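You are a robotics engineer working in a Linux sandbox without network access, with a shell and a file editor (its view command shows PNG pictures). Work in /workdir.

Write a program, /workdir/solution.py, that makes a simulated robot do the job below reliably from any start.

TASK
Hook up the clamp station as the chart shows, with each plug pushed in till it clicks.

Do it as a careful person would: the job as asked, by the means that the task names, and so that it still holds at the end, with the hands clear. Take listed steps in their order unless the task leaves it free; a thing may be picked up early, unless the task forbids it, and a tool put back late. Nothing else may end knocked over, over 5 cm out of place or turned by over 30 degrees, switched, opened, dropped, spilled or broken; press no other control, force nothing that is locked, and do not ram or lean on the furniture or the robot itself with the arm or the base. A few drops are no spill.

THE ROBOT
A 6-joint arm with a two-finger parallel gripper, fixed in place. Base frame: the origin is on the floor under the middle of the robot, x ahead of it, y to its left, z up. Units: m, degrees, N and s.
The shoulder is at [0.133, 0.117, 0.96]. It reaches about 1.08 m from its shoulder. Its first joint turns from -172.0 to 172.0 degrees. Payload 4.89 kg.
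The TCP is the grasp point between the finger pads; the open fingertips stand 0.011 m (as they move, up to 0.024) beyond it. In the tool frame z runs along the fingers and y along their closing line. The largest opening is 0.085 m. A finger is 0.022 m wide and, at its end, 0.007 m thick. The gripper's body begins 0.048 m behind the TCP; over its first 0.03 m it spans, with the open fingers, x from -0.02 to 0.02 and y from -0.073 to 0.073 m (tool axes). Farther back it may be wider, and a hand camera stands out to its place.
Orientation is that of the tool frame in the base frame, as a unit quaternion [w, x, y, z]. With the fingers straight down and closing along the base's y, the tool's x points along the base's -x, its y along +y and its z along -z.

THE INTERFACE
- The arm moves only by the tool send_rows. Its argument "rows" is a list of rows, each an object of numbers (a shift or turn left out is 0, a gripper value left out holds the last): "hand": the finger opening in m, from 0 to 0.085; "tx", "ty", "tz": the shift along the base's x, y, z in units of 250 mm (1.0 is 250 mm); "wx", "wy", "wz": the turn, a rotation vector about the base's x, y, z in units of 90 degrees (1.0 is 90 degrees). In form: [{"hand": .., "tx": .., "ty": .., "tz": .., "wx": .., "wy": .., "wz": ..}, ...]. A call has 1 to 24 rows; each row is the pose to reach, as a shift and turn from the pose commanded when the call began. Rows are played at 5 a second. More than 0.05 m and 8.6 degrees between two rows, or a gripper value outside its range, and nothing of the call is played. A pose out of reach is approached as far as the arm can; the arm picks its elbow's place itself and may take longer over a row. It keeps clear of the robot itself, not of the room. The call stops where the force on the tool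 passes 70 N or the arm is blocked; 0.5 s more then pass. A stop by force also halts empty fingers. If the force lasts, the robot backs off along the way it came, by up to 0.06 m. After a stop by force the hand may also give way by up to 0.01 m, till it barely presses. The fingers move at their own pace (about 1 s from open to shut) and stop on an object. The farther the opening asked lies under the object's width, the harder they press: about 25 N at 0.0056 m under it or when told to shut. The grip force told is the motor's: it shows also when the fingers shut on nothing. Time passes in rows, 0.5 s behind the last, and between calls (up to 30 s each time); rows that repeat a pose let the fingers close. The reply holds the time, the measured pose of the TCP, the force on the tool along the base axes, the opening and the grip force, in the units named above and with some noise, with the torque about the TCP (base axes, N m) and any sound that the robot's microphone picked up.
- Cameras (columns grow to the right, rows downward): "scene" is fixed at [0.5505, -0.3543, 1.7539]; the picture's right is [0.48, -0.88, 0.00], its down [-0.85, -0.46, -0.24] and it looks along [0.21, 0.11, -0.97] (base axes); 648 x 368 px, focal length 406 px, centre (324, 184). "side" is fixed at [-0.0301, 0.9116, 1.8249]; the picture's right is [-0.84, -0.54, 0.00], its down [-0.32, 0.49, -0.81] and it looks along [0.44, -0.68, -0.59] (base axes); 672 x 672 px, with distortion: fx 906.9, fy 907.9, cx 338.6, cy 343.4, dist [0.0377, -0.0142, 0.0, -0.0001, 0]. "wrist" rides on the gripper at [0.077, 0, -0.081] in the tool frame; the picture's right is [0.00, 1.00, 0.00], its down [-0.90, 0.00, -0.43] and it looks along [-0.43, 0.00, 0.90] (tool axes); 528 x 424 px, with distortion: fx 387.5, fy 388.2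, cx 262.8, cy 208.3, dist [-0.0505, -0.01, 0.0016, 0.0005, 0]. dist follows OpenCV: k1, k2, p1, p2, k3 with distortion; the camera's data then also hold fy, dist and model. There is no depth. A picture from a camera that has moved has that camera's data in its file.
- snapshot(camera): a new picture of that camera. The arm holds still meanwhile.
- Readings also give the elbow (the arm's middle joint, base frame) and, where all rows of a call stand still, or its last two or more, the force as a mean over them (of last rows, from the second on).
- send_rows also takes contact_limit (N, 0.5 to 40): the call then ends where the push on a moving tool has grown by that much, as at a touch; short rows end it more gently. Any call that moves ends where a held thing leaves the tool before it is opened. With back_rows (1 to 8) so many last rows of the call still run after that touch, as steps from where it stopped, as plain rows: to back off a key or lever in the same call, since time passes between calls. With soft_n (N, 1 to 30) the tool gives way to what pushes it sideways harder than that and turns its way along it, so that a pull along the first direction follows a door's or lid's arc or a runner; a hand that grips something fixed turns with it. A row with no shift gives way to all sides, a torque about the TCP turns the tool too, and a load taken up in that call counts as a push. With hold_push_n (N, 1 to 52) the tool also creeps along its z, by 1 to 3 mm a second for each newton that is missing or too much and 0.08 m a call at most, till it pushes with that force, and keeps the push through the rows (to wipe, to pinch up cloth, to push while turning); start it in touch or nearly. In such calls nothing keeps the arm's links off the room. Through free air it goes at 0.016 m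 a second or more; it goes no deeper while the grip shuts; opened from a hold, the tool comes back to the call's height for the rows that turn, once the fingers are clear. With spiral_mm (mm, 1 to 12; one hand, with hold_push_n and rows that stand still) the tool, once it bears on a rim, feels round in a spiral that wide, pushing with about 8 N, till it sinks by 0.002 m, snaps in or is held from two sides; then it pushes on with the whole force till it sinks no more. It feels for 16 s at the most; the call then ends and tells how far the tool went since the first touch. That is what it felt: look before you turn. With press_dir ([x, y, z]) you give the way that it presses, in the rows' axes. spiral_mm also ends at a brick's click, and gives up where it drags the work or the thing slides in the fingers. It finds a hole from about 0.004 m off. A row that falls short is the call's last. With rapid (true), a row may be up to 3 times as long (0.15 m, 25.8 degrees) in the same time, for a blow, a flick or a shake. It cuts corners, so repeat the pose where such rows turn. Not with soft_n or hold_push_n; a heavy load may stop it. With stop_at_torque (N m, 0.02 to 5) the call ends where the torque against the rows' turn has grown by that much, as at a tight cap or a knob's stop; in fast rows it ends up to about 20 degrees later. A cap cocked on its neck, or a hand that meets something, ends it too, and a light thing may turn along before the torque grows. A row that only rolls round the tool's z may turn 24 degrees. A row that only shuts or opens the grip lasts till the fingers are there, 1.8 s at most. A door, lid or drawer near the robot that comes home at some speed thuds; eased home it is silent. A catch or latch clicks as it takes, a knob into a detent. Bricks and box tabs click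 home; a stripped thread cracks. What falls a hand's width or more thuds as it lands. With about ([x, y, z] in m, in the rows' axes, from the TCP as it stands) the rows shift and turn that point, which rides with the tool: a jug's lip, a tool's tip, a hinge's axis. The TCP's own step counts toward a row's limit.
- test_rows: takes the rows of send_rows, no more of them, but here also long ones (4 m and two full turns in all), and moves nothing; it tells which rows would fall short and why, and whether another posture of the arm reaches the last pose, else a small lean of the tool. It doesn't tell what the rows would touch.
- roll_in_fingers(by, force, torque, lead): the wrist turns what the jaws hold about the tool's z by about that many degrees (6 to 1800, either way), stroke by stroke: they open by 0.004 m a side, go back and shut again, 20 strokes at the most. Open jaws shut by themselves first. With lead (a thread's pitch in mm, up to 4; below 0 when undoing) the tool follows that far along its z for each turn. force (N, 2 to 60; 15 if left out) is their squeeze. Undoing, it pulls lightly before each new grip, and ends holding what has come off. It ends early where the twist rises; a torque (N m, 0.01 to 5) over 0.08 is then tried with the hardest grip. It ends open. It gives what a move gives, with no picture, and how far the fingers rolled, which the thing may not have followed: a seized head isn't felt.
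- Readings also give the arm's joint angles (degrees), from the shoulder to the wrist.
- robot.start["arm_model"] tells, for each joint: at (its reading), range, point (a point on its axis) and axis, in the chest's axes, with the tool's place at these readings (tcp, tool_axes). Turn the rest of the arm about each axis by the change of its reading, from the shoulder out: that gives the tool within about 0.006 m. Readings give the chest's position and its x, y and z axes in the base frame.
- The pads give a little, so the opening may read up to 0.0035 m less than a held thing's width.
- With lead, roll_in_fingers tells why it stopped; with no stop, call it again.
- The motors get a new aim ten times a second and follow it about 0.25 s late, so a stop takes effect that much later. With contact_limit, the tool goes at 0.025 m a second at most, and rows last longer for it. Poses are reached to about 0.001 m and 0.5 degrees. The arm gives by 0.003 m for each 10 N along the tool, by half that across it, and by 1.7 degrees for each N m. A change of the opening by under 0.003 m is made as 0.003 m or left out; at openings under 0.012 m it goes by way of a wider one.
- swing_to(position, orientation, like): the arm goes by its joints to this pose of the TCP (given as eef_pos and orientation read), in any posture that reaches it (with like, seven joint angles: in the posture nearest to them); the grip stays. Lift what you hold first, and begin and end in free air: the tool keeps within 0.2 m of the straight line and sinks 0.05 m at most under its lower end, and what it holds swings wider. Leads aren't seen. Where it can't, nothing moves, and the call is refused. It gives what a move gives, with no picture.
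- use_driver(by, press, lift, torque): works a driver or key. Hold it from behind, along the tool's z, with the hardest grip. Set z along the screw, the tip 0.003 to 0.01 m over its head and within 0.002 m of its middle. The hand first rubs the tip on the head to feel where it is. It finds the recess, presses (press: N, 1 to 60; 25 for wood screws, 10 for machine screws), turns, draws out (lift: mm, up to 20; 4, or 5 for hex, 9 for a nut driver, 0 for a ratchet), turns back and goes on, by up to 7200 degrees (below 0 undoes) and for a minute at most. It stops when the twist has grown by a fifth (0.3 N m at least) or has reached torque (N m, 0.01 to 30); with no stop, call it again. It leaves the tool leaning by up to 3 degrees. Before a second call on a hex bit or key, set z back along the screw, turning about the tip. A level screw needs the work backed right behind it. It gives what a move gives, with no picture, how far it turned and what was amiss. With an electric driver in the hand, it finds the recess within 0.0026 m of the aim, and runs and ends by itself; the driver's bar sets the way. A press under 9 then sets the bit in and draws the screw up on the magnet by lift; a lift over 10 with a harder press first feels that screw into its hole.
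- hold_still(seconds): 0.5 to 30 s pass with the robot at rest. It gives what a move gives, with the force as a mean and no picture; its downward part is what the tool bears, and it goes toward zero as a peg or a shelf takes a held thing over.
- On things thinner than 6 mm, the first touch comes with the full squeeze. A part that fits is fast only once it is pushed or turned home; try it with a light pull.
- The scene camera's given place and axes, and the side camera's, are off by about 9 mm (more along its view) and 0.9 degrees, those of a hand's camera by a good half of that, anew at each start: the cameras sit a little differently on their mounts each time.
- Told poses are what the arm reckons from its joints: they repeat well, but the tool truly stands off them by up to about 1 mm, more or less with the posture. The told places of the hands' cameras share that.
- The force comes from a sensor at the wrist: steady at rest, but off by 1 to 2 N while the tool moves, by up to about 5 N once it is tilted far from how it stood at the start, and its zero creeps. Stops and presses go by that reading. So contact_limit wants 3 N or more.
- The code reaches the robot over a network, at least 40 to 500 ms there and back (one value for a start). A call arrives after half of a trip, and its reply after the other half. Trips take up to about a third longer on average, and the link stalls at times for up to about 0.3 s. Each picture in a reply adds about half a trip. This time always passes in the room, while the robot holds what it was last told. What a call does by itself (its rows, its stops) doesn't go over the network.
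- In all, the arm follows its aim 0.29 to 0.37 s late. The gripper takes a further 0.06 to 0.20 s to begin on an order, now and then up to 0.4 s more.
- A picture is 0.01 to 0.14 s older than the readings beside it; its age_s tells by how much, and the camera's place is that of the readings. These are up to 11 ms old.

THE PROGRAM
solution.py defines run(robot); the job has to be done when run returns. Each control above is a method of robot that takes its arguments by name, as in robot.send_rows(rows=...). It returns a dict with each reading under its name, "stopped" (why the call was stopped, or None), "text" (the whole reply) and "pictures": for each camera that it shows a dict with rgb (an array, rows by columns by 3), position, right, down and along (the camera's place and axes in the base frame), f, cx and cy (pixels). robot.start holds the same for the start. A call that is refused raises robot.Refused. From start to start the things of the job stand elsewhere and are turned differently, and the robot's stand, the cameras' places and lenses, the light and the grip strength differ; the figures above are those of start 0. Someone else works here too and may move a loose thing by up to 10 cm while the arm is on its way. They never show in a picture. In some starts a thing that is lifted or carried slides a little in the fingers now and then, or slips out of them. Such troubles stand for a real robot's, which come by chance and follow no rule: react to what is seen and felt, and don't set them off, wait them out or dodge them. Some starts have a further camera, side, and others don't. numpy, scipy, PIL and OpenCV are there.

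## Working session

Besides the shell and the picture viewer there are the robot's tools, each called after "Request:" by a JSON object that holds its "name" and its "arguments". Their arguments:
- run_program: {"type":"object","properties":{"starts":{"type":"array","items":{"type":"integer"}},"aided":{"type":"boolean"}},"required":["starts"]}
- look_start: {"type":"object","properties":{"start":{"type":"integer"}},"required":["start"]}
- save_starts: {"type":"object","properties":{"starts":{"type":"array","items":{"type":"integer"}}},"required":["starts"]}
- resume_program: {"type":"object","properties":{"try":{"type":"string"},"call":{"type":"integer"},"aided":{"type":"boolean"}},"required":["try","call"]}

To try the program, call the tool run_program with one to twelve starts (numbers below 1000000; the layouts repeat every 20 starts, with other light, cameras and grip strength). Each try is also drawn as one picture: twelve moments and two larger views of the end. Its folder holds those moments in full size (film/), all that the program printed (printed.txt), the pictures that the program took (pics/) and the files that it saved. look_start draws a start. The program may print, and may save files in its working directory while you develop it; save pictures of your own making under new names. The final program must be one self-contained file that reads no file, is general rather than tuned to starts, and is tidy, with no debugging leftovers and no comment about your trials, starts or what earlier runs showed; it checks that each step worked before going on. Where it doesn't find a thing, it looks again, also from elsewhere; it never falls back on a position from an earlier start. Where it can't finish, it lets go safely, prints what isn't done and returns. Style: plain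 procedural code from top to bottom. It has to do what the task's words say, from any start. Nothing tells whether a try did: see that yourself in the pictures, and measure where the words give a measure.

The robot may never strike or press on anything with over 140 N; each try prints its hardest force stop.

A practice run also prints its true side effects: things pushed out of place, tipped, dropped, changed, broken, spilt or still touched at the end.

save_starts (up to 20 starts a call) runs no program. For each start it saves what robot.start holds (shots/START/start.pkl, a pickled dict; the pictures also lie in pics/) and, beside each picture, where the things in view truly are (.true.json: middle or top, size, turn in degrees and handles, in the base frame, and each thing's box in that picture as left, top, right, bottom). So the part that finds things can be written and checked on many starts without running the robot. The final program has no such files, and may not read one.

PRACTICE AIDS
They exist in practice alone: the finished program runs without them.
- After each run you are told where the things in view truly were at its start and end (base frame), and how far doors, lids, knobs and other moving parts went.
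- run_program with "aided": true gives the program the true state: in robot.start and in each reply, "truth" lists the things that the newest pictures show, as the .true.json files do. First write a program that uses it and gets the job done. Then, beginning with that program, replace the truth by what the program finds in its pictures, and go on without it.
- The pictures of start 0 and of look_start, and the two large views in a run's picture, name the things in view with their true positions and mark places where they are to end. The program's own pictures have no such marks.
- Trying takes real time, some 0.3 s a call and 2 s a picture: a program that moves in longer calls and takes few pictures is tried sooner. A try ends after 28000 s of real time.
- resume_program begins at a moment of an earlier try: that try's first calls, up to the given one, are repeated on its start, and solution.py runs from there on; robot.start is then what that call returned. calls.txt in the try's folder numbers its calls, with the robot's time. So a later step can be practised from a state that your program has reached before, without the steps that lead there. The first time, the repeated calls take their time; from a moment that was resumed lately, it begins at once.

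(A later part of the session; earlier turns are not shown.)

```bash
cd /workdir; cat dev/plan.py
```

```text
def overview(robot, colour, y):
    yaw = state["station"][3]
    R = attitude(yaw, 2)
    move(robot, station_point([-0.25, y, 0.33]) - R @ LENS, R, hand=0.085)
    state["tag"] = f"over {colour}"  # DEV
    points = grid(station_point([-0.14, y, 0]), (0.15, 0.24), [bench() + 0.0085], 0.003)
    return find_plugs([look(robot)], [colour], points)


def scan(robot, middle):
    yaw, views = state["station"][3], []
    middle = np.array([middle[0], middle[1], bench()])
    order = 1 if state["p"][1] > middle[1] else -1
    state["tag"] = "scan"; state["extra"] = dict(middle=middle, plugged=list(state["plugged"]))  # DEV
    for x, y, z, turn, lean in ((-0.18, 0.14, 0.27, -25, 10), (-0.05, 0.05, 0.32, 0, -17),
                                (-0.05, -0.05, 0.32, 0, -17), (-0.18, -0.14, 0.27, 25, 10))[::order]:
        R = attitude(yaw + turn, lean)
        move(robot, middle + rot("z", yaw) @ [x, y, z] - R @ LENS, R, hand=0.085)
        views.append(look(robot))
    return views


def cable_points(views, middle):
    """Places above the bench that no view contradicts: per colour, those that three views show and those that two do."""
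    points = grid(middle - [0.04, 0, 0], (0.12, 0.14), bench() + np.arange(0.0025, 0.1, 0.002), 0.002).reshape(-1, 3)
    votes = np.zeros((len(points), len(COLOURS)), np.int8)
    for done, view in enumerate(views, 1):
        maps, C = colour_maps(view), camera(view)[0]
        verdicts = np.dstack([np.where(maps["open " + c] < 0.5, 0, np.where(maps[c] > 0.5, 1, -9)) for c in COLOURS])
        verdicts = np.pad(verdicts.astype(np.int8), ((1, 1), (1, 1), (0, 0)))
        u, v = np.clip(np.rint(project(view, points)).astype(int) + 1, 0, np.array(verdicts.shape[1::-1]) - 1).T
        behind = station_local(C + (points - C) * ((bench() - C[2]) / (points[:, 2:] - C[2])))
        votes += np.minimum(verdicts[v, u], behind[:, :1] < 0.002)
        alive = votes.max(axis=1) >= max(done + 2 - len(views), 0)
        points, votes = points[alive], votes[alive]
    return [{c: points[votes[:, i] >= least] for i, c in enumerate(COLOURS)} for least in (3, 2)]


def plug_hull(pose):
    along = np.arange(-0.0215, 0.036, 0.003)
    radius = np.interp(along, [-0.0215, -0.0125, -0.0115, 0.0225, 0.0235], [0.0034, 0.0053, 0.0085, 0.0085, 0.0035])
    angles = np.linspace(0, 2 * np.pi, 12, endpoint=False)
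    local = np.stack(np.broadcast_arrays(along[:, None], np.outer(radius, np.cos(angles)), np.outer(radius, np.sin(angles))), -1)
    return pose[:3] + local.reshape(-1, 3) @ (rot("z", pose[3]) @ rot("y", -pose[4])).T


def seated_pose(name):
    return np.array([*station_point([-0.0225, SOCKETS[name], 0]), state["station"][3], 0])


def obstacles(loose):
    """Adds the station and the plugged ends to loose points; a fourth column tells how stiff each point is."""
    y, z = np.meshgrid(np.arange(-0.23, 0.39, 0.004), np.arange(-0.052, 0.045, 0.004))
    rigid = [station_point(np.stack([0 * y + 0.008, y, z], axis=-1).reshape(-1, 3))]
    boots = [np.full(3, 9.0)]
    for name in state["plugged"]:
        rigid.append(plug_hull(seated_pose(name)))
        boots.append(station_point([-0.044, SOCKETS[name], 0]))
        stub = [(x, SOCKETS[name] + side, 0) for x in np.arange(-0.06, -0.044, 0.002) for side in (-0.003, 0.003)]
        loose = np.vstack([loose, station_point(stub)])
    rigid = np.vstack(rigid)
    stiffness = 0.25 + 0.75 * ramp(-np.linalg.norm(loose[:, None] - boots, axis=2).min(axis=1), -0.05, 0)
    return np.vstack([np.column_stack([loose, stiffness]), np.column_stack([rigid, np.full(len(rigid), 3)])])


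def unexplained(points, views, pose, radius, rear, nose):
    """Drops the points that lie in line with the rod at this pose in every view."""
    axis, apart = direction(*pose[3:]), np.zeros(len(points), bool)
    for view in views:
        sight = unit(points - camera(view)[0])
        offset = points - pose[:3]
        offset -= sight * (offset * sight).sum(axis=1, keepdims=True)
        slanted = axis - sight * (sight @ axis)[:, None]
        along = np.clip((offset * slanted).sum(axis=1) / (slanted ** 2).sum(axis=1), -rear, nose)
        apart |= np.linalg.norm(offset - slanted * along[:, None], axis=1) > radius
    return points[apart]


def grasp_pose(pose, lean, ahead=0.0):
    R = attitude(pose[3], lean + pose[4])
    tilt = np.radians(abs(lean + pose[4]))
    past = (min(pose[2] - bench() - 0.0015, 0.009) - 0.011 * np.sin(tilt)) / np.cos(tilt)
    return pose[:3] + direction(*pose[3:]) * ahead - R[:, 2] * (0.024 - past), R


def overlap(depths):
    return 1000 * np.sort(np.append(np.maximum(depths, 0), np.zeros(4)))[-4:].mean()


def clash(things, tcp, R, gap):
    """How far (mm, weighted) fingers, linkage and camera cut into things on their way in along the tool's axis."""
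    u, v, w = ((things[:, :3] - tcp) @ R).T
    back = 0.024 - w
    thick = np.interp(back, [0.036, 0.04, 0.1, 0.11], [0.011, 0.02, 0.02, 0.04])
    wide = gap / 2 + np.interp(back, [0, 0.018, 0.035, 0.048, 0.07, 0.1], [0.007, 0.009, 0.017, 0.031, 0.036, 0.05])
    tips = np.minimum.reduce([0.012 - abs(u), gap / 2 + 0.008 - abs(v), back + 0.001])
    body = np.minimum.reduce([thick + 0.001 - abs(u), wide + 0.001 - abs(v), back + 0.001])
    lens = np.minimum.reduce([0.025 - abs(u - LENS[0]), 0.025 - abs(v), LENS[2] + 0.012 - w])
    return 2 * overlap(tips) + overlap(np.maximum(body, lens) * things[:, 3])


def around(things, place, reach):
    return things[np.linalg.norm(things[:, :3] - place[:3], axis=1) < reach]


def hooks(points, pose, R):
    """How far (mm) things lie over the nose of a plug that is lifted along the tool's axis."""
    frame = np.column_stack([direction(*pose[3:]), R[:, 1], -R[:, 2]])
    along, side, above = np.linalg.solve(frame, (points - pose[:3]).T)
    return overlap(np.minimum.reduce([along, 0.037 - along, 0.009 - abs(side), above]))


def plan_grasp(pose, things, quick=False):
    things, best = around(things, pose, 0.15), None
    for lean in (15, 30) if quick else (15, 10, 22, 30):
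        for ahead in (0,) if quick else (0, -0.004, 0.004):
            centre, R = grasp_pose(pose, lean, ahead)
            base = 0.12 * abs(lean - 15) + max(abs(lean + pose[4] - 10) - 24, 0) + 400 * abs(ahead) + hooks(things[things[:, 3] < 3, :3], pose, R)
            for gap, aside in ((0.028, 0),) if quick else ((0.034, 0), (0.028, 0), (0.024, 0), (0.028, 0.002), (0.028, -0.002)):
                tcp = centre + R[:, 1] * aside
                cost = base + 100 * (0.034 - gap + abs(aside)) + clash(things, tcp, R, gap)
                if best is None or cost < best["cost"]:
                    best = {"cost": cost, "pose": pose, "lean": lean, "ahead": ahead, "gap": gap, "aside": aside}
    return best


def free_gap(name, side):
    """Distance from a socket to the next plugged one on a side."""
    return min([gap for n in state["plugged"] for gap in [(SOCKETS[n] - SOCKETS[name]) * side] if gap > 0], default=1)


def trace(points, start, heading):
    """Follows a cable in steps of 8 mm."""
    path, misses = [start], 0
    while len(path) < 20 and misses < 4:
        ahead = path[-1] + heading * 0.008
        near = points[np.linalg.norm(points - ahead, axis=1) < 0.008] - ahead
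        misses = 0 if len(near) > 4 else misses + 1
        if not misses:
            ahead += near.mean(axis=0) - heading * (near.mean(axis=0) @ heading)
        heading = unit(heading + unit(ahead - path[-1]))
        path.append(ahead)
    return np.array(path[:len(path) - misses])


def away_from(points, path, distance):
    return points[np.linalg.norm(points[:, None] - path, axis=2).min(axis=1) > distance]


def study(views, colour, middle):
    """Gives the loose plugs of a colour round a place, each with what lies in the way of taking it."""
    points = grid(middle, (0.08, 0.1), bench() + np.arange(0.0085, 0.08, 0.004), 0.004)
    plugs = find_plugs(views, COLOURS, points)
    for plug in plugs:
        plug["pose"], plug["edges"] = fit_edges(views, plug["colour"], plug["pose"], np.array([0.003] * 3 + [10, 10]))
    plugs = [p for p in plugs if p["score"] + p["edges"] / 4 > 0.85]
    cables, faint = cable_points(views, middle)
    for plug in plugs:
        cables = {c: unexplained(cables[c], views, plug["pose"], 0.0115, 0.012, 0.027) for c in COLOURS}
    mine = [p for p in plugs if p["colour"] == colour and socket_at(p["pose"]) not in state["plugged"]]
    for plug in mine:
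        plug["own"] = unexplained(cables[colour], views, plug["pose"], 0.009, 0.04, 0)
        plug["path"] = trace(faint[colour], plug["pose"][:3] - direction(*plug["pose"][3:]) * 0.022, -direction(*plug["pose"][3:]))
        plug["others"] = np.vstack([cables[c] for c in COLOURS if c != colour]
                                   + [plug_hull(p["pose"]) for p in plugs if p is not plug])
    state["study"] = dict(views=views, cables=cables, plugs=plugs, middle=middle)  # DEV
    return mine


def socket_at(pose):
    return next((n for n in SOCKETS if np.linalg.norm((station_local(pose[:3]) - [-0.027, SOCKETS[n], 0]) * [0.7, 1, 1]) < 0.008), None)


def locate(robot, colour):
    """Finds the loose plugs of a cable, first where one is expected and then all along the bench."""
    plugs, spotted = [], []
    if colour in state["expected"]:
        place = state["expected"].pop(colour)
        plugs = study(scan(robot, place), colour, place)
    for y in sorted((-0.2, 0.07, 0.34), key=lambda y: abs(y - np.mean([SOCKETS[n] for n in CHART[colour]]))):
        if plugs or len(spotted) >= len(free_sockets(colour)):
            break
        spotted += [p for p in overview(robot, colour, y)
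                    if all(np.linalg.norm(p["pose"][:3] - q["pose"][:3]) > 0.02 for q in spotted)]
    places = [p["pose"][:3] for p in sorted(spotted, key=lambda p: -p["score"])]
    if len(places) > 1 and np.linalg.norm(places[0] - places[1]) < 0.13:
        places.insert(0, (places[0] + places[1]) / 2)
    for place in places:
        plugs = plugs or study(scan(robot, place), colour, place)
    return plugs


def free_sockets(colour):
    return [n for n in CHART[colour] if n not in state["plugged"]]


def plan_connection(plugs):
    """Picks the plug, the grasp and the socket; a first end must leave the second one room to be taken."""
    jobs = []
    for plug in plugs:
        pose, free = plug["pose"], free_sockets(plug["colour"])
        grasp = plan_grasp(pose, obstacles(np.vstack([plug["own"], plug["others"]])))
        grasp["cost"] += 12 * sum(np.linalg.norm(pose[:3] - place) < 0.008 for place in state["missed"])
        log("  plug", plug["colour"], loc(pose), f"sc {plug['score']:.2f} e {plug['edges']:.2f} cost {grasp['cost']:.1f} path {len(plug['path'])}")  # DEV
        if socket_at(pose) in free:
            job = dict(grasp, plug=plug, colour=plug["colour"], socket=socket_at(pose), side=0, total=0)
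            return job, job
        other = next((p["pose"][:3] for p in plugs if p is not plug), plug["path"][-1])
        side = np.sign((other - pose[:3]) @ direction(pose[3] + 90, 0)) * (len(free) == 2)
        for name, partner in zip(free, free[::-1]):
            gap, flipped = free_gap(name, side), side * (SOCKETS[partner] - SOCKETS[name]) < 0
            extra = 60 * ramp(-gap, -0.115, -0.07) + 2 * (gap < 0.15) + 3 * flipped
            extra += 10 * abs(station_local(pose[:3])[1] - SOCKETS[name])
            jobs.append(dict(grasp, plug=plug, colour=plug["colour"], socket=name, side=side,
                             total=grasp["cost"] + extra, extra=extra))
    return min(jobs, key=lambda job: job["total"]), min(jobs, key=lambda job: job["extra"] + 0.1 * job["cost"])


def pinches(path, own, others):
    """Rates the places along a cable where the fingertips could pinch it."""
    for i in range(2, min(len(path) - 1, 15)):
        tangent = path[i - 1] - path[i + 1]
        yaw = (np.degrees(np.arctan2(tangent[1], tangent[0])) + 90) % 180 - 90
        things = around(obstacles(np.vstack([others, away_from(own, path[max(i - 3, 0):i + 4], 0.012)])), path[i], 0.15)
        for lean in (4, 15):
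            tcp, R = grasp_pose(np.array([*(path[i] - 0.002 * UP), yaw, 0]), lean)
            cost = clash(things, tcp, R, 0.016) + 0.4 * i + 0.1 * lean
            cost += 12 * sum(np.linalg.norm(path[i] - place) < 0.012 for place in state["missed"])
            yield {"cost": cost, "place": path[i], "tcp": tcp, "R": R, "yaw": yaw, "rest": CABLE - 0.008 * i, "lift": 0.004}


def plan_drag(plug):
    """Finds where to pinch a plug's cable and where to pull it so that the plug comes to lie free."""
    pose, path = plug["pose"], plug["path"]
    still = obstacles(np.vstack([plug["others"], away_from(plug["own"], path, 0.011)]))
    here, anchors = station_local(pose[:3]), [SOCKETS[n] for n in CHART[plug["colour"]] if n in state["plugged"]]
    belly = station_local(path[-8:]).mean(axis=0)[1]
    goals, plans = [], []
    for x in set(np.clip(here[0] - np.array([0, 0.03, 0.06]), -0.17, -0.05)):
        for y in here[1] + np.arange(-0.12, 0.121, 0.01):
            goal = np.array([*station_point([x, y, -0.0435]), state["station"][3], 0])
            settled = np.array([*station_point([-0.04 if anchors else x, y, -0.0435]), *goal[3:]])
            cost = plan_grasp(settled, still, quick=True)["cost"] + 20 * np.linalg.norm(goal[:3] - pose[:3])
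            for offset in [(y - anchor) * np.sign(belly - anchor) for anchor in anchors]:
                cost += 200 * max(offset - 0.095, 0.07 - offset, 0)
            goals.append((cost + 200 * max(0.03 - np.linalg.norm(goal[:3] - pose[:3]), 0), goal))
    for pinch in pinches(path, plug["own"], np.vstack([plug["others"], plug_hull(pose)])):
        tcp, near = pinch["tcp"], around(still, pinch["tcp"], 0.22)
        for cost, goal in sorted(goals, key=lambda g: g[0])[:16]:
            turn = np.clip((goal[3] - pose[3] + 180) % 360 - 180, -60, 60)
            end = goal[:3] + rot("z", turn) @ (tcp - pose[:3])
            end[2] = tcp[2] + pinch["lift"]
            cost += max(clash(near, tcp + (end - tcp) * s, rot("z", turn * s) @ pinch["R"], 0.008) for s in (0.33, 0.67, 1))
            cost += 100 * (abs(pinch["yaw"] + turn) > 110)
            for anchor in anchors:
                cost += 500 * max(np.linalg.norm(end - station_point([-0.044, anchor, -0.02])) - 0.8 * pinch["rest"], 0)
            plans.append(dict(pinch, cost=pinch["cost"] + cost, end=end, turn=turn, goal=goal[:3]))
    return min(plans, key=lambda plan: plan["cost"], default=None)


def plan_fetch(robot, colour):
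    """For a plug that is nowhere to be seen: swings the cable's rearmost part in from the bench's edge."""
    sockets = [SOCKETS[n] for n in CHART[colour] if n in state["plugged"]] or [SOCKETS[n] for n in CHART[colour]]
    anchor = np.mean(sockets)
    for y in (anchor, anchor - 0.16, anchor + 0.16):
        middle = station_point([-0.19, y, -0.052])
        cables = cable_points(scan(robot, middle), middle)[0]
        own = cables[colour]
        low = own[(own[:, 2] < bench() + 0.03) & (station_local(own)[:, 0] > -0.25)]
        if len(low) < 40:
            continue
        rear = around(low, low[np.argsort(station_local(low)[:, 0])[10]], 0.006).mean(axis=0)
        path = trace(own, rear, unit(around(own[own[:, 0] > rear[0]], rear, 0.025).mean(axis=0) - rear))
        plan = min(pinches(path, own, np.vstack([cables[c] for c in COLOURS if c != colour])), key=lambda p: p["cost"], default=None)
        if plan:
            pivot = station_point([-0.06, anchor, 0])
            arm = station_local(plan["tcp"]) - station_local(pivot)
            turn = -np.sign(arm[1]) * max(60 - abs(np.degrees(np.arctan2(arm[1], -arm[0]))), 15)
            end = pivot + rot("z", turn) @ (plan["tcp"] - pivot) * [0.8, 0.8, 1]
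            return dict(plan, end=end + 0.01 * UP, turn=turn * 1.2, lift=0.07, goal=None)
    return None
```

```bash
cd /workdir; cat dev/act.py dev/devtools.py dev/short.py
```

```text
def grip(robot, opening):
    return note(robot.send_rows(rows=[row([0, 0, 0], hand=opening)] * 2))["finger_gap"]


def holding():
    return 0.0135 < state["reply"]["finger_gap"] < 0.019


def arrived(p):
    return np.linalg.norm(state["p"] - p) < 0.003


def withdraw(robot):
    """Draws the hand back along its own axis and then up, clear of all cables."""
    move(robot, state["p"] - state["R"][:, 2] * 0.07, step=0.015)
    move(robot, state["p"] + UP * max(bench() + 0.18 - state["p"][2], 0))


def pick(robot, job):
    pose, colour = job["pose"], job["colour"]
    tcp, R = grasp_pose(pose, job["lean"], job["ahead"])
    hover = tcp - R[:, 2] * 0.08
    move(robot, hover + UP * 0.05, R, hand=job["gap"])
    move(robot, hover, R, contact_limit=10)
    state["tag"] = "hover"  # DEV
    view = look(robot)
    seen, edges = fit_edges([view], colour, pose, np.array([0.003, 0.003, 0.0002, 8, 1]))
    score = plug_score([view], colour, seen[None, :3], direction(*seen[3:])[None])[0]
    log(f"  hover sc {score:.2f} e {edges:.2f} d", ((seen - pose) * [1000, 1000, 1000, 1, 1]).round(1), "err", truth_err(colour, seen))  # DEV
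    if score < 0.65:
        return False
    tcp, R = grasp_pose(seen, job["lean"], job["ahead"])
    target = tcp + R[:, 1] * job["aside"]
    move(robot, target - R[:, 2] * 0.07, R, contact_limit=10)
    move(robot, target, R, step=0.01, contact_limit=10)
    log("  down", ((state["p"] - target) * 1000).round(1), brief())  # DEV
    if not arrived(target):
        state["missed"].append(pose[:3])
        return False
    grip(robot, 0)
    state["tag"] = "gripped"  # DEV
    job["held"] = R.T @ (seen[:3] - tcp)
    job["ridge"] = held_ridge(look(robot), state["p"], state["R"], job["held"], job["lean"], np.zeros((1, 2)))[0]
    log("  grip", brief(), "inhand", inhand_truth(job))  # DEV
    return holding()


def bring(robot, job, place, R, **options):
    """Moves the held plug's sleeve to a place; tells whether it got there."""
    target = place - R @ job["held"]
    if np.linalg.norm(state["p"] - target) < 0.0007 and np.allclose(R, state["R"], atol=0.01):
        return holding()
    reply = move(robot, target, R, step=0.02, contact_limit=12, **options)
    if reply["stopped"] or not arrived(target): log("  bring", ((state["p"] - target) * 1000).round(1), brief())  # DEV
    return holding() and np.linalg.norm(state["p"] - target) < 0.006


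def carry(robot, job):
    """Takes the held plug in front of its socket: over plugged cables, and so that a loose second end trails aside."""
    R, y, side = state["R"], SOCKETS[job["socket"]], job["side"]
    start = station_local(state["p"] + R @ job["held"])
    detour = y + side * 0.03 * (free_gap(job["socket"], side) > 0.15)
    loosened = np.array([min(start[0], -0.048), start[1], start[2] + 0.004])
    level = max((0.02 if covered(start[1], detour) else -0.02) if side else 0.035, start[2] + 0.005)
    away = -R[:, 2] @ rot("z", state["station"][3])
    upright = attitude(state["station"][3], job["lean"])
    lane = next((start[1] + d for d in (0, 0.015, -0.015, 0.03, -0.03) if not covered(start[1] + d)), None)
    if side and level > 0 and start[0] < -0.1 and start[2] < -0.025 and lane is not None:
        low = loosened + away * (-0.02 - loosened[2]) / away[2]
        path = [(low, R), ([low[0], lane, -0.02], R), ([-0.07, lane, -0.02], upright), ([-0.07, lane, level], upright)]
    else:
        path = [(loosened, R), (loosened + away * (level - loosened[2]) / away[2], R)]
    path += [([min(path[-1][0][0], -0.06), detour, level], upright), ([-0.05, detour, level], upright),
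             ([-0.05, detour, min(level, 0)], upright), ([-0.05, y, 0], upright)]
    return all(bring(robot, job, station_point(place), turn) for place, turn in path)


def covered(*ys):
    """Tells whether a plugged cable stands over a stretch along the station."""
    spans = [[SOCKETS[n] for n in ends if n in state["plugged"]] for ends in CHART.values()]
    return any(span and min(span) < max(ys) + 0.035 and max(span) > min(ys) - 0.035 for span in spans)


def follow_slide(robot, job):
    """Measures how the plug has slid and tilted in the fingers since it was gripped."""
    changes = np.array([(slide, tilt) for slide in np.arange(-0.003, 0.009, 0.00025) for tilt in range(-16, 17)])
    state["tag"] = "pre"  # DEV
    match = held_ridge(look(robot), state["p"], state["R"], job["held"], job["lean"], changes) @ job["ridge"]
    best = np.argmax(match - (changes[:, 1] / 60) ** 2)
    log(f"  slide {changes[best, 0] * 1000:.1f} tilt {changes[best, 1]} match {match[best]:.2f}", "inhand", inhand_truth(job))  # DEV
    if match[best] > 0.6:
        job["held"] = job["held"] + [0, 0, changes[best, 0]]
        job["lean"] -= changes[best, 1]


def shortfall(job):
    return -0.0225 - station_local(state["p"] + state["R"] @ job["held"])[0]


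def push(robot, job, short, limit):
    """Pushes the held plug straight ahead until it is that short of home or the force has grown by the limit."""
    way = direction(state["station"][3], 0) * (shortfall(job) - short)
    count = int(np.clip(np.linalg.norm(way) / 0.001, 1, 24))
    reply = note(robot.send_rows(rows=[row(way * (i + 1) / count) for i in range(count)], contact_limit=limit))
    log(f"  push{limit} short {shortfall(job) * 1000:.1f} off", ((station_local(state["p"] + state["R"] @ job["held"])[1:] - [SOCKETS[job["socket"]], 0]) * 1000).round(1), brief())  # DEV
    return reply


def insert(robot, job):
    """Enters the pin gently, feeling for the hole if it meets the rim, and pushes it home; tells whether it clicked."""
    pin, replies = PIN[job["colour"]], []
    if shortfall(job) > pin:
        replies.append(push(robot, job, pin - 0.005, 5))
    if shortfall(job) > pin - 0.003:
        axis = direction(state["station"][3], 0).tolist()
        replies.append(note(robot.send_rows(rows=[row([0, 0, 0])] * 10, hold_push_n=22, spiral_mm=4, press_dir=axis)))
        log(f"  SPIRAL short {shortfall(job) * 1000:.1f}", brief())  # DEV
    if not any(r.get("heard") for r in replies) and shortfall(job) < pin - 0.002:
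        replies.append(push(robot, job, -0.009, 26))
    state["tag"] = "pushed"; look(robot)  # DEV
    log("  done inhand", inhand_truth(job), [loc(t) for t in truth_plugs(job["colour"])])  # DEV
    clicked = any(r.get("heard") for r in replies)
    return shortfall(job) < (0.004 if clicked else 0.001 if socket_at(job["pose"]) else -1)


def connect(robot, job):
    colour, name = job["colour"], job["socket"]
    log(f"{name} <- {colour}", loc(job["pose"]), {k: round(float(job[k]), 3) for k in ("cost", "total", "lean", "ahead", "gap", "side")})  # DEV
    done = pick(robot, job)
    if done and socket_at(job["pose"]) == name:
        bring(robot, job, station_point([station_local(job["pose"][:3])[0], SOCKETS[name], 0]), attitude(state["station"][3], job["lean"]))
        done = insert(robot, job)
    elif done and (done := carry(robot, job)):
        follow_slide(robot, job)
        front = station_point([-0.0275 - PIN[colour], SOCKETS[name], 0])
        done = bring(robot, job, front, attitude(state["station"][3], job["lean"])) and insert(robot, job)
    place = state["p"] + state["R"][:, 2] * 0.02
    grip(robot, 0.026)
    withdraw(robot)
    state["expected"].pop(colour, None)
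    if done:
        state["plugged"].append(name)
        place = station_point([-0.04, SOCKETS[name] + 0.06 * job["side"], 0])
    if not done or job["side"]:
        state["expected"][colour] = place


def drag(robot, colour, plan):
    """Pinches a cable and pulls it so that its plug comes out into the open."""
    tcp, R, turned = plan["tcp"], plan["R"], rot("z", plan["turn"]) @ plan["R"]
    log("DRAG", colour, "->", plan["goal"] is not None and loc(plan["goal"]), "at", loc(plan["place"]), "to", loc(plan["end"]), f"turn {plan['turn']:.0f} cost {plan['cost']:.1f}")  # DEV
    move(robot, tcp - R[:, 2] * 0.08 + UP * 0.05, R, hand=0.016)
    move(robot, tcp - R[:, 2] * 0.08, R)
    state["tag"] = "draghover"; look(robot)  # DEV
    move(robot, tcp + R[:, 2] * 0.0015, R, step=0.01, contact_limit=8)
    log("  down", ((state["p"] - tcp) * 1000).round(1), brief())  # DEV
    if arrived(tcp) and 0.002 < grip(robot, 0) < 0.008:
        above = np.array([*plan["end"][:2], tcp[2] + plan["lift"]])
        for place, turn in ((tcp + UP * plan["lift"], R), (above, turned), (plan["end"], turned)):
            if not arrived(place) and move(robot, place, turn, step=0.01, contact_limit=8)["stopped"]:
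                break
        state["tag"] = "dragged"; look(robot)  # DEV
        log("  pulled", ((state["p"] - plan["end"]) * 1000).round(1), brief())  # DEV
        if plan["goal"] is not None:
            state["expected"][colour] = plan["goal"]
    else:
        log("  no pinch", brief())  # DEV
        state["missed"].append(plan["place"])
    grip(robot, 0.016)
    withdraw(robot)


def hook_up(robot, colour):
    drags = 0
    for _ in range(9):
        if not free_sockets(colour):
            break
        plugs = locate(robot, colour)
        job, wanted = plan_connection(plugs) if plugs else (None, None)
        plan = None
        if not plugs:
            log("NO JOB", colour)  # DEV
            plan = plan_fetch(robot, colour)
        elif job["total"] > 15 + 4 * drags and drags < 4:
            state["expected"][colour] = wanted["pose"][:3]
            plan = plan_drag(wanted["plug"])
        if plan:
            drag(robot, colour, plan)
            drags += 1
        elif job and job["cost"] < 35:
            connect(robot, job)
        else:
            break


def inspect(robot):
    """Looks at every plugged end again and strikes those off the list that are not home."""
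    colour_of = {name: colour for colour, ends in CHART.items() for name in ends}
    for names in (list(SOCKETS)[:4], list(SOCKETS)[4:7], list(SOCKETS)[7:]):
        views = scan(robot, station_point([-0.05, np.mean([SOCKETS[n] for n in names]), 0]))
        for name in set(names) & set(state["plugged"]):
            home, colour = seated_pose(name), colour_of[name]
            axes = np.tile(direction(*home[3:]), (15, 1))
            centres = home[:3] - axes * np.arange(15)[:, None] / 1000
            scores = plug_score(views, colour, centres, axes)
            start = np.array([*centres[np.argmax(scores)], *home[3:]])
            pose, edges = fit_edges(views, colour, start, np.array([0.003, 0.002, 0.002, 5, 5]))
            short = -0.0225 - station_local(pose[:3])[0]
            state["log"][-1]["truth"] = sum((l.get("truth") or [] for l in state["log"][-4:]), [])  # DEV
            log(f"  seen {name} short {short * 1000:.1f} sc {scores.max():.2f} e {edges:.2f}", loc(pose), truth_err(colour, home))  # DEV
            if scores.max() < 0.7 or short > 0.002:
                log("CHECK failed", name)  # DEV
                state["plugged"].remove(name)
                state["expected"][colour] = pose[:3]


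def main(robot):
    state.clear()
    state.update(plugged=[], expected={}, missed=[])
    note(robot.start)
    survey(robot)
    for _ in range(2):
        for colour in CHART:
            hook_up(robot, colour)
        inspect(robot)
        if len(state["plugged"]) == len(SOCKETS):
            break
    print("plugged", len(state["plugged"]), "time", state["reply"]["time"])


def log(*a):
    state.setdefault("text", []).append(f"[{len(state.get('log', []))}|{state.get('calls', 0)}] " + " ".join(map(str, a)))


def loc(pose):
    return np.append(station_local(pose[:3]) * 1000 + [0, 0, 52], pose[3:]).round().astype(int).tolist()


def brief():
    r = state["reply"]
    return f"F{r['contact_force']} gap {r['finger_gap']}" + "".join(f" {k[:7]}={str(r[k])[:60]}" for k in ("heard", "the tool went since the first touch", "stopped") if r.get(k))


def truth_plugs(colour, T=None):
    out = []
    for t in (state["log"][-1].get("truth") or []) if T is None else T:
        if t["name"] == colour + " plug":
            yaw, pitch = t["yaw"] + 90, t["tilt"] - 90
            out.append(np.array([*(np.array(t["centre"]) - direction(yaw, pitch) * (0.0075 if colour in ("red", "blue") else 0.0058)), yaw, pitch]))
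    return out


def truth_err(colour, pose):
    P = truth_plugs(colour)
    if not P:
        return None
    t = min(P, key=lambda t: np.linalg.norm(t[:3] - pose[:3]))
    return ((pose - t) * [1000, 1000, 1000, 1, 1]).round(1).tolist()


def inhand_truth(job):
    R = state["R"]
    axis = R @ attitude(0, job["lean"]).T[:, 0]
    pose = np.array([*(state["p"] + R @ job["held"]), np.degrees(np.arctan2(axis[1], axis[0])), np.degrees(np.arcsin(axis[2]))])
    state["log"][-1].update(job={k: v for k, v in job.items() if k != "plug"}, nominal=pose)
    return truth_err(job["colour"], pose)


class Counted:
    def __init__(self, robot):
        self.robot, self.start, self.Refused = robot, robot.start, robot.Refused

    def __getattr__(self, name):
        state["calls"] = state.get("calls", 0) + 1
        return getattr(self.robot, name)


def run(robot):
    import pickle, time
    t0 = time.process_time()
    try:
        main(Counted(robot))
    finally:
        print("cpu", round(time.process_time() - t0), "pics", len(state["log"]))
        open("log.txt", "w").write("\n".join(state.get("text", [])) + "\n")
        pickle.dump(dict(log=state["log"], mount=state["mount"], station=state["station"]), open("snaps.pkl", "wb"))
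import sys,re
for run in sys.argv[1:]:
    print('==',run); part=[]
    for l in open(f'/workdir/runs/{run}/log.txt'):
        l=l.rstrip()
        if 'partner' in l:
            P=eval(l.split('partner')[1]); P.sort(key=lambda p:p[2])
            part.append(f"({P[0][0]-P[1][0]},{P[0][1]-P[1][1]},{P[0][3]})" if len(P)==2 else '?'); continue
        if part: print('     ',' '.join(part)); part=[]
        if ('down' in l or 'pulled' in l) and 'stopped' in l or any(k in l for k in (' <- ','NO JOB','bring','DRAG','no pinch','CHECK')) or ('push26' in l and 'snap' not in l) or 'SPIRAL' in l: print(re.sub(r"[{}\x27]|ahead: [-.0-9]+, |total: [.0-9]+, |stopped=stopped |the force on the tool ","",l).replace(", ",",")[:130])
```

```bash
cd /workdir; python dev/short.py 011_start0 011_start4 011_start6; grep -h seen runs/011_start*/log.txt | cut -c1-140 | head -40
```

```text
== 011_start0
[15|30] VALVE B <- red [-119,161,9,17,0] cost: 0.0,total: 0.196,lean: 15.0,ahead: 0.0,gap: 0.034,side: 1.0
[18|46]   SPIRAL short -1.6 F[-1.0,0.4,-0.9] gap 0.0168 heard=snap the too=[0.0151,-0.0009,0.0013] in row 10: it sank and bears ag
[23|58] CLAMP SHUT <- red [-27,217,9,-17,0] cost: 7.201,total: 8.558,lean: 30.0,ahead: -0.004,gap: 0.028,side: -0.0
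[26|75]   SPIRAL short -1.8 F[-0.1,1.1,-0.8] gap 0.0164 heard=snap the too=[0.0138,-0.001,0.0005] in row 10: it sank and bears aga
[32|89] CLAMP OPEN <- blue [-84,416,9,-31,0] cost: 0.0,total: 3.095,lean: 15.0,ahead: 0.0,gap: 0.034,side: -1.0
[35|105]   SPIRAL short -0.2 F[-1.0,0.9,-0.7] gap 0.0168 heard=snap the too=[0.0143,-0.0002,0.0015] in row 10: it sank and bears a
[40|117] VALVE A <- blue [-27,267,9,15,0] cost: 4.079,total: 4.483,lean: 30.0,ahead: 0.0,gap: 0.028,side: 0.0
[43|133]   SPIRAL short 2.7 F[-0.7,1.2,-1.7] gap 0.0164 the too=[0.013,-0.0014,0.0029] in row 10: it sank and bears again,or is he
[49|148] VALVE COIL <- grey [-41,109,9,-2,0] cost: 0.0,total: 0.248,lean: 15.0,ahead: 0.0,gap: 0.034,side: -1.0
[52|165]   SPIRAL short 0.1 F[-0.3,0.5,-0.9] gap 0.0168 heard=snap the too=[0.01,-0.0005,0.0012] in row 10: it sank and bears agai
[57|177] BOX 2 <- grey [-40,37,9,-13,1] cost: 0.0,total: 0.371,lean: 15.0,ahead: 0.0,gap: 0.034,side: 0.0
[60|193]   SPIRAL short 1.9 F[-1.6,1.2,-0.6] gap 0.0164 the too=[0.0108,-0.0011,0.0044] in row 10: it sank and bears again,or is h
[60|194]   push26 short 1.8 off [-1.2  4.3] F[-2.3,0.6,0.6] gap 0.0164 in row 10: changed by as much
[65|206] BOX 2 <- grey [-24,0,54,0,-1] cost: 0.0,total: 0.0,lean: 15.0,ahead: 0.0,gap: 0.034,side: 0.0
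[73|229] SENSOR F1 <- yellow [-106,-103,9,3,-1] cost: 0.0,total: 2.172,lean: 15.0,ahead: 0.0,gap: 0.034,side: 1.0
[76|246]   SPIRAL short 0.5 F[-1.2,0.0,-0.5] gap 0.0168 heard=snap the too=[0.009,-0.0006,0.0011] in row 10: it sank and bears aga
[81|258] BOX 1 <- yellow [-79,-17,8,34,-1] cost: 2.919,total: 3.545,lean: 30.0,ahead: 0.0,gap: 0.034,side: -0.0
[90|288] DRAG green -> [-147,-184,9] at [-125,-184,8] to [-186,-184,30] turn 0 cost 3.0
[96|307] SENSOR K1 <- green [-134,-166,8,23,-1] cost: 0.0,total: 3.194,lean: 15.0,ahead: 0.0,gap: 0.034,side: -1.0
[99|323]   SPIRAL short -1.7 F[-1.3,-0.4,-0.5] gap 0.0168 heard=snap the too=[0.011,-0.0002,0.001] in row 10: it sank and bears ag
[104|335] BOX 3 <- green [-53,-270,9,-17,-1] cost: 0.0,total: 2.242,lean: 15.0,ahead: 0.0,gap: 0.034,side: 0.0
[106|344]   bring [ 0.6 -0.3  0.2] F[0.0,0.4,-0.2] gap 0.0 heard=thud in row 5: the held thing left the tool; the commande
[115|365] NO JOB green
[144|423] DRAG green -> [-50,-289,9] at [-59,-376,9] to [-89,-289,30] turn 58 cost 14.6
[145|427]   no pinch F[-0.2,0.0,0.1] gap 0.0156
[149|438] DRAG green -> [-50,-289,9] at [-58,-377,8] to [-89,-289,30] turn 58 cost 26.8
[150|442]   no pinch F[-0.2,0.0,0.2] gap 0.0164
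[154|453] DRAG green -> [-50,-289,9] at [-59,-377,8] to [-89,-289,30] turn 59 cost 39.4
[155|457]   no pinch F[-0.3,0.4,0.5] gap 0.0156
[159|468] DRAG green -> [-50,-288,9] at [-69,-363,9] to [-105,-290,30] turn 58 cost 45.7
[160|472]   no pinch F[0.1,0.1,0.2] gap 0.016
== 011_start4
[15|30] VALVE B <- red [-152,196,9,-22,0] cost: 0.0,total: 0.151,lean: 15.0,ahead: 0.0,gap: 0.034,side: 1.0
[23|58] DRAG red -> [-50,265,9] at [-85,215,5] to [-138,264,30] turn 55 cost 6.6
[29|77] CLAMP SHUT <- red [-28,275,8,13,0] cost: 0.0,total: 0.779,lean: 15.0,ahead: 0.0,gap: 0.034,side: -0.0
[32|93]   SPIRAL short -0.3 F[-2.2,-0.1,-0.5] gap 0.0163 heard=snap the too=[0.011,0.0,0.002] in row 10: it sank and bears again,o
[38|107] CLAMP OPEN <- blue [-36,425,9,-16,0] cost: 0.0,total: 3.178,lean: 15.0,ahead: 0.0,gap: 0.034,side: -1.0
[41|124]   SPIRAL short -0.5 F[-1.1,-0.7,-0.5] gap 0.0167 heard=snap the too=[0.0157,-0.0001,0.0016] in row 10: it sank and bears 
[46|136] DRAG blue -> [-85,241,9] at [-116,245,4] to [-189,242,30] turn -27 cost 27.3
[48|144]   pulled [41.1  0.7  0.9] F[4.5,-0.1,0.1] gap 0.0051 in row 5: changed by as much a
[52|155] VALVE A <- blue [-47,233,8,-13,0] cost: 2.813,total: 2.874,lean: 10.0,ahead: 0.004,gap: 0.028,side: 0.0
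[53|160]   down [-0.8  0.   5.2] F[-0.5,0.1,1.0] gap 0.0279 in row 8: changed by as much a
[57|171] DRAG blue -> [-107,233,9] at [-91,245,8] to [-159,235,32] turn 13 cost 26.9
[58|175]   down [-1.3 -0.1  4.1] F[-1.2,-0.6,2.3] gap 0.0163 in row 10: changed by as much
[58|175]   no pinch F[-1.2,-0.6,2.3] gap 0.0163 in row 10: changed by as much
[62|186] DRAG blue -> [-107,213,9] at [-107,249,6] to [-175,215,32] turn 13 cost 39.7
[63|190]   down [-0.4  0.5  2.1] F[-0.8,-0.1,1.1] gap 0.016 in row 10: changed by as much
[68|204] VALVE A <- blue [-122,166,9,-53,0] cost: 0.0,total: 0.607,lean: 15.0,ahead: 0.0,gap: 0.034,side: 0.0
[71|220]   SPIRAL short 1.4 F[-1.1,0.8,-1.1] gap 0.0163 heard=snap the too=[0.0113,0.0003,0.0017] in row 10: it sank and bears aga
[77|234] VALVE COIL <- grey [-94,124,9,19,0] cost: 0.0,total: 0.096,lean: 15.0,ahead: 0.0,gap: 0.034,side: -1.0
[85|263] BOX 2 <- grey [-45,35,9,-6,0] cost: 0.891,total: 1.246,lean: 10.0,ahead: 0.0,gap: 0.034,side: 0.0
[94|294] SENSOR F1 <- yellow [-101,-56,12,-66,-9] cost: 11.241,total: 14.879,lean: 30.0,ahead: -0.004,gap: 0.028,side: -1.0
[97|310]   SPIRAL short 3.0 F[0.0,-0.8,-0.5] gap 0.0167 heard=snap the too=[0.0089,-0.0011,0.001] in row 10: it sank and bears aga
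[107|332] BOX 1 <- yellow [-150,-108,8,-61,0] cost: 2.432,total: 3.97,lean: 15.0,ahead: 0.0,gap: 0.028,side: 0.0
[110|348]   SPIRAL short 4.0 F[-1.5,-0.6,-0.6] gap 0.0163 the too=[0.0099,-0.0014,0.0055] in row 10: it sank and bears again,or is
[110|349]   push26 short 3.8 off [-1.4  4.5] F[-2.8,-0.1,-1.4] gap 0.0163 in row 10: changed by as much
[115|361] BOX 1 <- yellow [-26,46,54,1,-3] cost: 0.0,total: 0.0,lean: 15.0,ahead: 0.0,gap: 0.034,side: 0.0
[123|384] SENSOR K1 <- green [-147,-141,8,-33,0] cost: 0.0,total: 3.439,lean: 15.0,ahead: 0.0,gap: 0.034,side: -1.0
[126|403]   SPIRAL short 0.2 F[-2.0,-0.7,-0.5] gap 0.0167 heard=snap the too=[0.0084,-0.0013,0.001] in row 10: it sank and bears a
[131|415] BOX 3 <- green [-118,-317,8,-49,-1] cost: 0.0,total: 2.709,lean: 15.0,ahead: 0.0,gap: 0.034,side: 0.0
[139|444] CHECK failed CLAMP SHUT
[139|444] CHECK failed VALVE B
[151|468] DRAG red -> [-85,92,9] at [-125,247,7] to [-165,89,30] turn 29 cost 11.3
[153|476]   pulled [ 26.1 102.8   0.6] F[4.0,3.7,0.4] gap 0.0051 in row 8: changed by as much a
[162|497] CLAMP SHUT <- red [-25,352,51,1,1] cost: 0.0,total: 0.0,lean: 15.0,ahead: 0.0,gap: 0.034,side: 0.0
[164|506]   push26 short -1.1 off [-0.7 -0.1] F[-23.8,-6.1,3.1] gap 0.0163
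[170|520] DRAG red -> [-91,265,9] at [-101,300,4] to [-200,261,32] turn -45 cost 56.7
[171|524]   down [-0.2 -0.8  7.7] F[0.6,0.2,3.3] gap 0.0163 in row 10: changed by as much
[171|524]   no pinch F[0.6,0.2,3.3] gap 0.0163 in row 10: changed by as much
[180|545] DRAG red -> [-100,272,9] at [-86,329,6] to [-180,270,30] turn -52 cost 53.6
[186|564] VALVE B <- red [-52,268,4,-7,-8] cost: 10.157,total: 11.025,lean: 30.0,ahead: 0.0,gap: 0.028,side: 0.0
[191|578] VALVE B <- red [-46,270,8,-5,-1] cost: 11.609,total: 12.502,lean: 30.0,ahead: 0.0,gap: 0.028,side: 0.0
[194|594]   SPIRAL short -1.3 F[-0.2,0.9,-2.2] gap 0.0163 heard=snap the too=[0.0144,-0.0001,0.0008] in row 10: it sank and bears 
[199|606] CHECK failed CLAMP OPEN
[199|606] CHECK failed VALVE A
== 011_start6
[16|32] VALVE B <- red [-57,80,9,1,0] cost: 0.011,total: 1.019,lean: 15.0,ahead: 0.0,gap: 0.034,side: 1.0
[24|60] CLAMP SHUT <- red [-28,235,8,-6,0] cost: 0.6,total: 1.777,lean: 15.0,ahead: 0.0,gap: 0.028,side: -0.0
[33|90] CLAMP OPEN <- blue [-96,411,9,-12,0] cost: 0.0,total: 3.04,lean: 15.0,ahead: 0.0,gap: 0.034,side: -1.0
[36|106]   SPIRAL short -1.0 F[-1.0,0.2,-1.1] gap 0.0168 heard=snap the too=[0.0139,0.0007,0.0011] in row 10: it sank and bears ag
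[41|118] VALVE A <- blue [-40,231,9,-7,0] cost: 0.8,total: 0.842,lean: 15.0,ahead: 0.0,gap: 0.028,side: 0.0
[44|134]   SPIRAL short 0.1 F[-2.5,-0.2,-0.9] gap 0.0168 heard=snap the too=[0.0139,-0.0001,0.0018] in row 10: it sank and bears a
[50|148] VALVE COIL <- grey [-60,116,8,0,0] cost: 0.0,total: 0.175,lean: 15.0,ahead: 0.0,gap: 0.034,side: -1.0
[53|164]   SPIRAL short -0.2 F[-1.4,-0.2,-0.9] gap 0.0168 heard=snap the too=[0.0086,0.0001,0.0013] in row 10: it sank and bears a
[58|176] DRAG grey -> [-50,60,9] at [-83,89,5] to [-113,59,30] turn -19 cost 4.1
[59|180]   down [ 0.6 -0.6 -0.5] F[-0.1,-0.1,0.9] gap 0.0163 in row 10: changed by as much
[64|195] BOX 2 <- grey [-63,-4,9,-35,0] cost: 0.0,total: 0.035,lean: 15.0,ahead: 0.0,gap: 0.034,side: 0.0
[67|211]   SPIRAL short -0.0 F[-2.3,0.3,-0.5] gap 0.0163 heard=snap the too=[0.009,-0.0006,0.0017] in row 10: it sank and bears ag
[73|225] SENSOR F1 <- yellow [-119,-6,8,30,-1] cost: 7.382,total: 11.523,lean: 22.0,ahead: 0.0,gap: 0.028,side: -1.0
[81|256] DRAG yellow -> [-135,-55,9] at [-120,-105,7] to [-187,-53,32] turn -15 cost 27.3
[87|275] DRAG yellow -> [-117,-51,9] at [-151,-95,8] to [-161,-51,32] turn 25 cost 26.7
[88|279]   down [-2.   1.5 10.9] F[-0.6,0.6,1.6] gap 0.0156 in row 9: changed by as much a
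[88|279]   no pinch F[-0.6,0.6,1.6] gap 0.0156 in row 9: changed by as much a
[92|290] BOX 1 <- yellow [-116,-111,9,-25,0] cost: 17.859,total: 19.428,lean: 15.0,ahead: 0.004,gap: 0.024,side: -0.0
[93|295]   down [-3.8  0.8 15.8] F[-0.5,0.7,1.2] gap 0.0236 in row 7: changed by as much a
[97|306] DRAG yellow -> [-116,-51,9] at [-165,-88,5] to [-172,-50,30] turn 25 cost 35.1
[103|325] BOX 1 <- yellow [-100,-60,9,6,0] cost: 22.907,total: 23.963,lean: 10.0,ahead: 0.0,gap: 0.028,side: -0.0
[106|339]   bring [-6.7 -0.1 -1.2] F[-1.0,-0.1,-0.4] gap 0.0163 in row 2: changed by as much a
[115|360] DRAG green -> [-170,-187,9] at [-116,-63,9] to [-217,-159,30] turn 60 cost 9.6
[121|379] DRAG green -> [-170,-245,9] at [-195,-180,8] to [-209,-240,30] turn 60 cost 3.4
[132|408] DRAG green -> [-170,-190,9] at [-242,-123,5] to [-220,-143,30] turn 60 cost 5.4
[156|463] NO JOB green
[160|471] DRAG green -> False at [-232,-49,21] to [-134,13,44] turn -47 cost 1.2
[175|509] NO JOB green
[179|517] DRAG green -> False at [-230,-20,5] to [-139,21,36] turn -37 cost 3.3
[194|555] NO JOB green
[198|563] DRAG green -> False at [-230,-22,4] to [-138,20,36] turn -38 cost 3.7
[213|601] NO JOB green
[217|609] DRAG green -> False at [-230,-23,4] to [-138,20,36] turn -38 cost 4.0
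[232|647] NO JOB green
[236|655] DRAG green -> False at [-230,-19,4] to [-141,25,38] turn -37 cost 3.6
[251|693] NO JOB green
[255|701] DRAG green -> False at [-231,-22,4] to [-141,24,38] turn -38 cost 2.5
[273|745] DRAG yellow -> [-83,-61,9] at [-159,8,22] to [-161,-58,40] turn -10 cost 27.6
[279|764] BOX 1 <- yellow [-124,27,11,54,-7] cost: 9.098,total: 9.286,lean: 30.0,ahead: 0.004,gap: 0.028,side: 0.0
[281|772]   bring [-2.   0.6 -3. ] F[0.0,-1.7,0.7] gap 0.0163
[282|781]   SPIRAL short 3.3 F[-2.6,-0.6,-1.3] gap 0.0163 heard=snap the too=[0.0131,0.0003,0.0045] in row 10: it sank and bears a
[288|795] SENSOR K1 <- green [-269,-4,2,-180,-15] cost: 8.646,total: 13.457,lean: 30.0,ahead: -0.004,gap: 0.034,side: -1.0
[301|834] BOX 3 <- green [-195,14,13,149,-12] cost: 0.888,total: 1.483,lean: 22.0,ahead: 0.0,gap: 0.034,side: -0.0
[306|850] BOX 3 <- green [-195,13,13,149,-12] cost: 13.375,total: 13.969,lean: 22.0,ahead: 0.0,gap: 0.034,side: -0.0
[311|866] DRAG green -> [-170,-67,9] at [-163,-5,21] to [-171,-99,40] turn -60 cost 15.9
[317|885] BOX 3 <- green [-221,-95,9,154,1] cost: 0.0,total: 0.488,lean: 15.0,ahead: 0.0,gap: 0.034,side: -0.0
[322|901] BOX 3 <- green [-221,-95,9,155,1] cost: 12.0,total: 12.491,lean: 15.0,ahead: 0.0,gap: 0.034,side: -0.0
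[327|917] DRAG green -> [-170,-75,9] at [-179,-113,8] to [-165,-119,30] turn -60 cost 11.9
[333|936] BOX 3 <- green [-190,-92,9,134,1] cost: 0.0,total: 0.459,lean: 15.0,ahead: 0.0,gap: 0.034,side: -0.0
[338|952] BOX 3 <- green [-190,-92,9,134,1] cost: 12.0,total: 12.459,lean: 15.0,ahead: 0.0,gap: 0.034,side: -0.0
[347|976] CHECK failed BOX 1
[131|397]   seen CLAMP OPEN short -0.7 sc 0.99 e 0.84 [-22, 307, 52, 0, 0] [0.4, 0.9, 0.9, 0.0, 0.0]
[131|397]   seen CLAMP SHUT short -0.6 sc 0.96 e 0.62 [-22, 353, 52, 1, 0] [0.4, 2.0, 0.9, -1.0, 0.0]
[131|397]   seen VALVE A short -0.5 sc 0.99 e 0.92 [-22, 227, 53, 0, 0] [0.5, 0.9, 0.8, 0.0, 1.0]
[131|397]   seen VALVE B short -0.6 sc 0.96 e 0.65 [-22, 182, 52, -1, 1] [0.5, 0.7, 0.9, 1.0, 0.0]
[135|405]   seen VALVE COIL short -0.5 sc 0.90 e 0.60 [-22, 134, 52, 0, 0] [0.8, 0.9, 0.9, 0.0, 0.0]
[135|405]   seen BOX 1 short -0.4 sc 0.96 e 0.97 [-22, 46, 52, 0, 0] [0.8, 0.9, 0.9, 0.0, 0.0]
[135|405]   seen BOX 2 short -0.6 sc 0.93 e 0.70 [-22, 0, 52, 0, 1] [0.8, 0.9, 1.0, 0.0, -1.0]
[139|413]   seen SENSOR F1 short -0.4 sc 0.99 e 0.92 [-22, -120, 52, 0, 0] [0.8, 0.9, 0.9, 0.0, 0.0]
[139|413]   seen SENSOR K1 short -0.5 sc 0.97 e 0.70 [-22, -185, 52, 0, 0] [0.8, 0.9, 0.9, 0.0, 0.0]
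[168|491]   seen CLAMP OPEN short -0.8 sc 0.98 e 0.82 [-22, 307, 52, 0, 1] [0.4, 0.9, 0.9, 0.0, 0.0]
[168|491]   seen CLAMP SHUT short -0.7 sc 0.96 e 0.62 [-22, 353, 52, 1, 1] [0.4, 2.0, 0.9, -1.0, 0.0]
[168|491]   seen VALVE A short -0.6 sc 0.99 e 0.90 [-22, 227, 53, 0, 0] [0.5, 0.9, 0.8, 0.0, 1.0]
[168|491]   seen VALVE B short -0.7 sc 0.95 e 0.65 [-22, 182, 52, 0, 1] [0.5, 0.7, 0.9, 1.0, 0.0]
[172|499]   seen VALVE COIL short -0.3 sc 0.90 e 0.58 [-22, 134, 52, 1, 0] [0.8, 0.9, 0.9, 0.0, 0.0]
[172|499]   seen BOX 1 short -0.2 sc 0.96 e 0.95 [-22, 46, 52, 0, 0] [0.8, 0.9, 0.9, 0.0, 0.0]
[172|499]   seen BOX 2 short -0.5 sc 0.94 e 0.65 [-22, 0, 52, 0, 2] [0.8, 0.9, 1.0, 0.0, -1.0]
[176|507]   seen SENSOR F1 short -0.1 sc 0.99 e 0.96 [-22, -120, 53, 0, 0] [0.8, 0.9, 0.9, 0.0, 0.0]
[176|507]   seen SENSOR K1 short -0.3 sc 0.96 e 0.67 [-22, -185, 52, 0, 0] [0.8, 0.9, 0.9, 0.0, 0.0]
[146|462]   seen CLAMP OPEN short -0.5 sc 0.97 e 0.78 [-22, 307, 52, 0, 0] [0.3, -1.4, 0.5, 0.0, 0.0]
[146|462]   seen VALVE A short -0.5 sc 0.98 e 0.84 [-22, 227, 53, 0, 0] [0.3, -1.5, 0.4, 1.0, 1.0]
[146|462]   seen VALVE B short -0.4 sc 0.95 e 0.62 [-22, 182, 53, -1, 0] [0.3, -2.5, 0.5, 1.0, 0.0]
[146|462]   seen CLAMP SHUT short -0.6 sc 0.87 e 0.62 [-22, 352, 52, 2, 0] [0.3, -0.2, 0.5, -2.0, 0.0]
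[150|470]   seen BOX 1 short -0.2 sc 0.94 e 0.94 [-22, 46, 53, 0, -2] [0.7, -1.4, -0.7, 0.0, 2.0]
[150|470]   seen VALVE COIL short -0.5 sc 0.89 e 0.64 [-22, 134, 52, 0, 0] [0.6, -1.4, 0.4, 0.0, 1.0]
[150|470]   seen BOX 2 short -0.1 sc 0.93 e 0.66 [-22, 0, 52, -1, 0] [0.7, -2.5, 0.5, 1.0, 0.0]
[154|478]   seen SENSOR F1 short -0.0 sc 0.99 e 0.96 [-22, -120, 53, 0, -1] [0.7, -1.4, 0.4, 0.0, 1.0]
[154|478]   seen SENSOR K1 short 0.2 sc 0.94 e 0.66 [-23, -185, 53, -2, -2] [0.7, -2.5, 0.4, 1.0, 1.0]
[154|478]   seen BOX 3 short 0.0 sc 0.94 e 0.62 [-23, -47, 53, 2, -3] [0.7, -1.4, -0.7, 0.0, 2.0]
[110|354]   seen VALVE A short -0.6 sc 1.00 e 0.96 [-22, 227, 52, 0, 0] [-0.5, -0.2, -0.0, -0.0, 0.0]
[110|354]   seen VALVE B short -0.5 sc 0.96 e 0.71 [-22, 181, 52, 0, -1] [-0.5, -0.2, -0.0, -0.0, 0.0]
[110|354]   seen CLAMP OPEN short -0.5 sc 0.99 e 0.90 [-22, 307, 52, 0, 0] [-0.4, -0.2, -0.0, -0.0, 0.0]
[110|354]   seen CLAMP SHUT short -0.5 sc 0.96 e 0.66 [-22, 353, 52, 1, -1] [-0.4, -0.0, 0.1, -1.0, -1.0]
[114|362]   seen BOX 2 short -0.2 sc 0.94 e 0.72 [-22, 0, 52, -1, 0] [-0.2, -0.3, -0.0, 1.0, 0.0]
[114|362]   seen BOX 1 short -0.6 sc 0.96 e 0.98 [-22, 46, 52, 0, -1] [-0.2, -0.2, -0.0, -0.0, 0.0]
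[114|362]   seen VALVE COIL short -0.6 sc 0.91 e 0.71 [-22, 134, 53, 0, -2] [-0.2, -0.2, -0.1, -0.0, 1.0]
[118|370]   seen SENSOR K1 short -0.5 sc 0.97 e 0.75 [-22, -185, 52, 0, -1] [-0.3, -0.2, -0.0, -0.0, 0.0]
[118|370]   seen SENSOR F1 short -0.5 sc 0.99 e 0.97 [-22, -120, 52, 0, 0] [-0.3, -0.2, -0.0, -0.0, 0.0]
[118|370]   seen BOX 3 short -0.2 sc 0.96 e 0.59 [-22, -46, 54, 1, -2] [-0.3, -0.2, -1.2, -0.0, 2.0]
[139|444]   seen CLAMP OPEN short -0.2 sc 0.99 e 0.93 [-22, 308, 52, 0, 1] [0.1, 0.9, -0.0, 1.0, -1.0]
[139|444]   seen CLAMP SHUT short 2.5 sc 0.95 e 0.70 [-25, 352, 52, 2, 1] [3.2, 2.2, -0.0, -1.0, -1.0]
```

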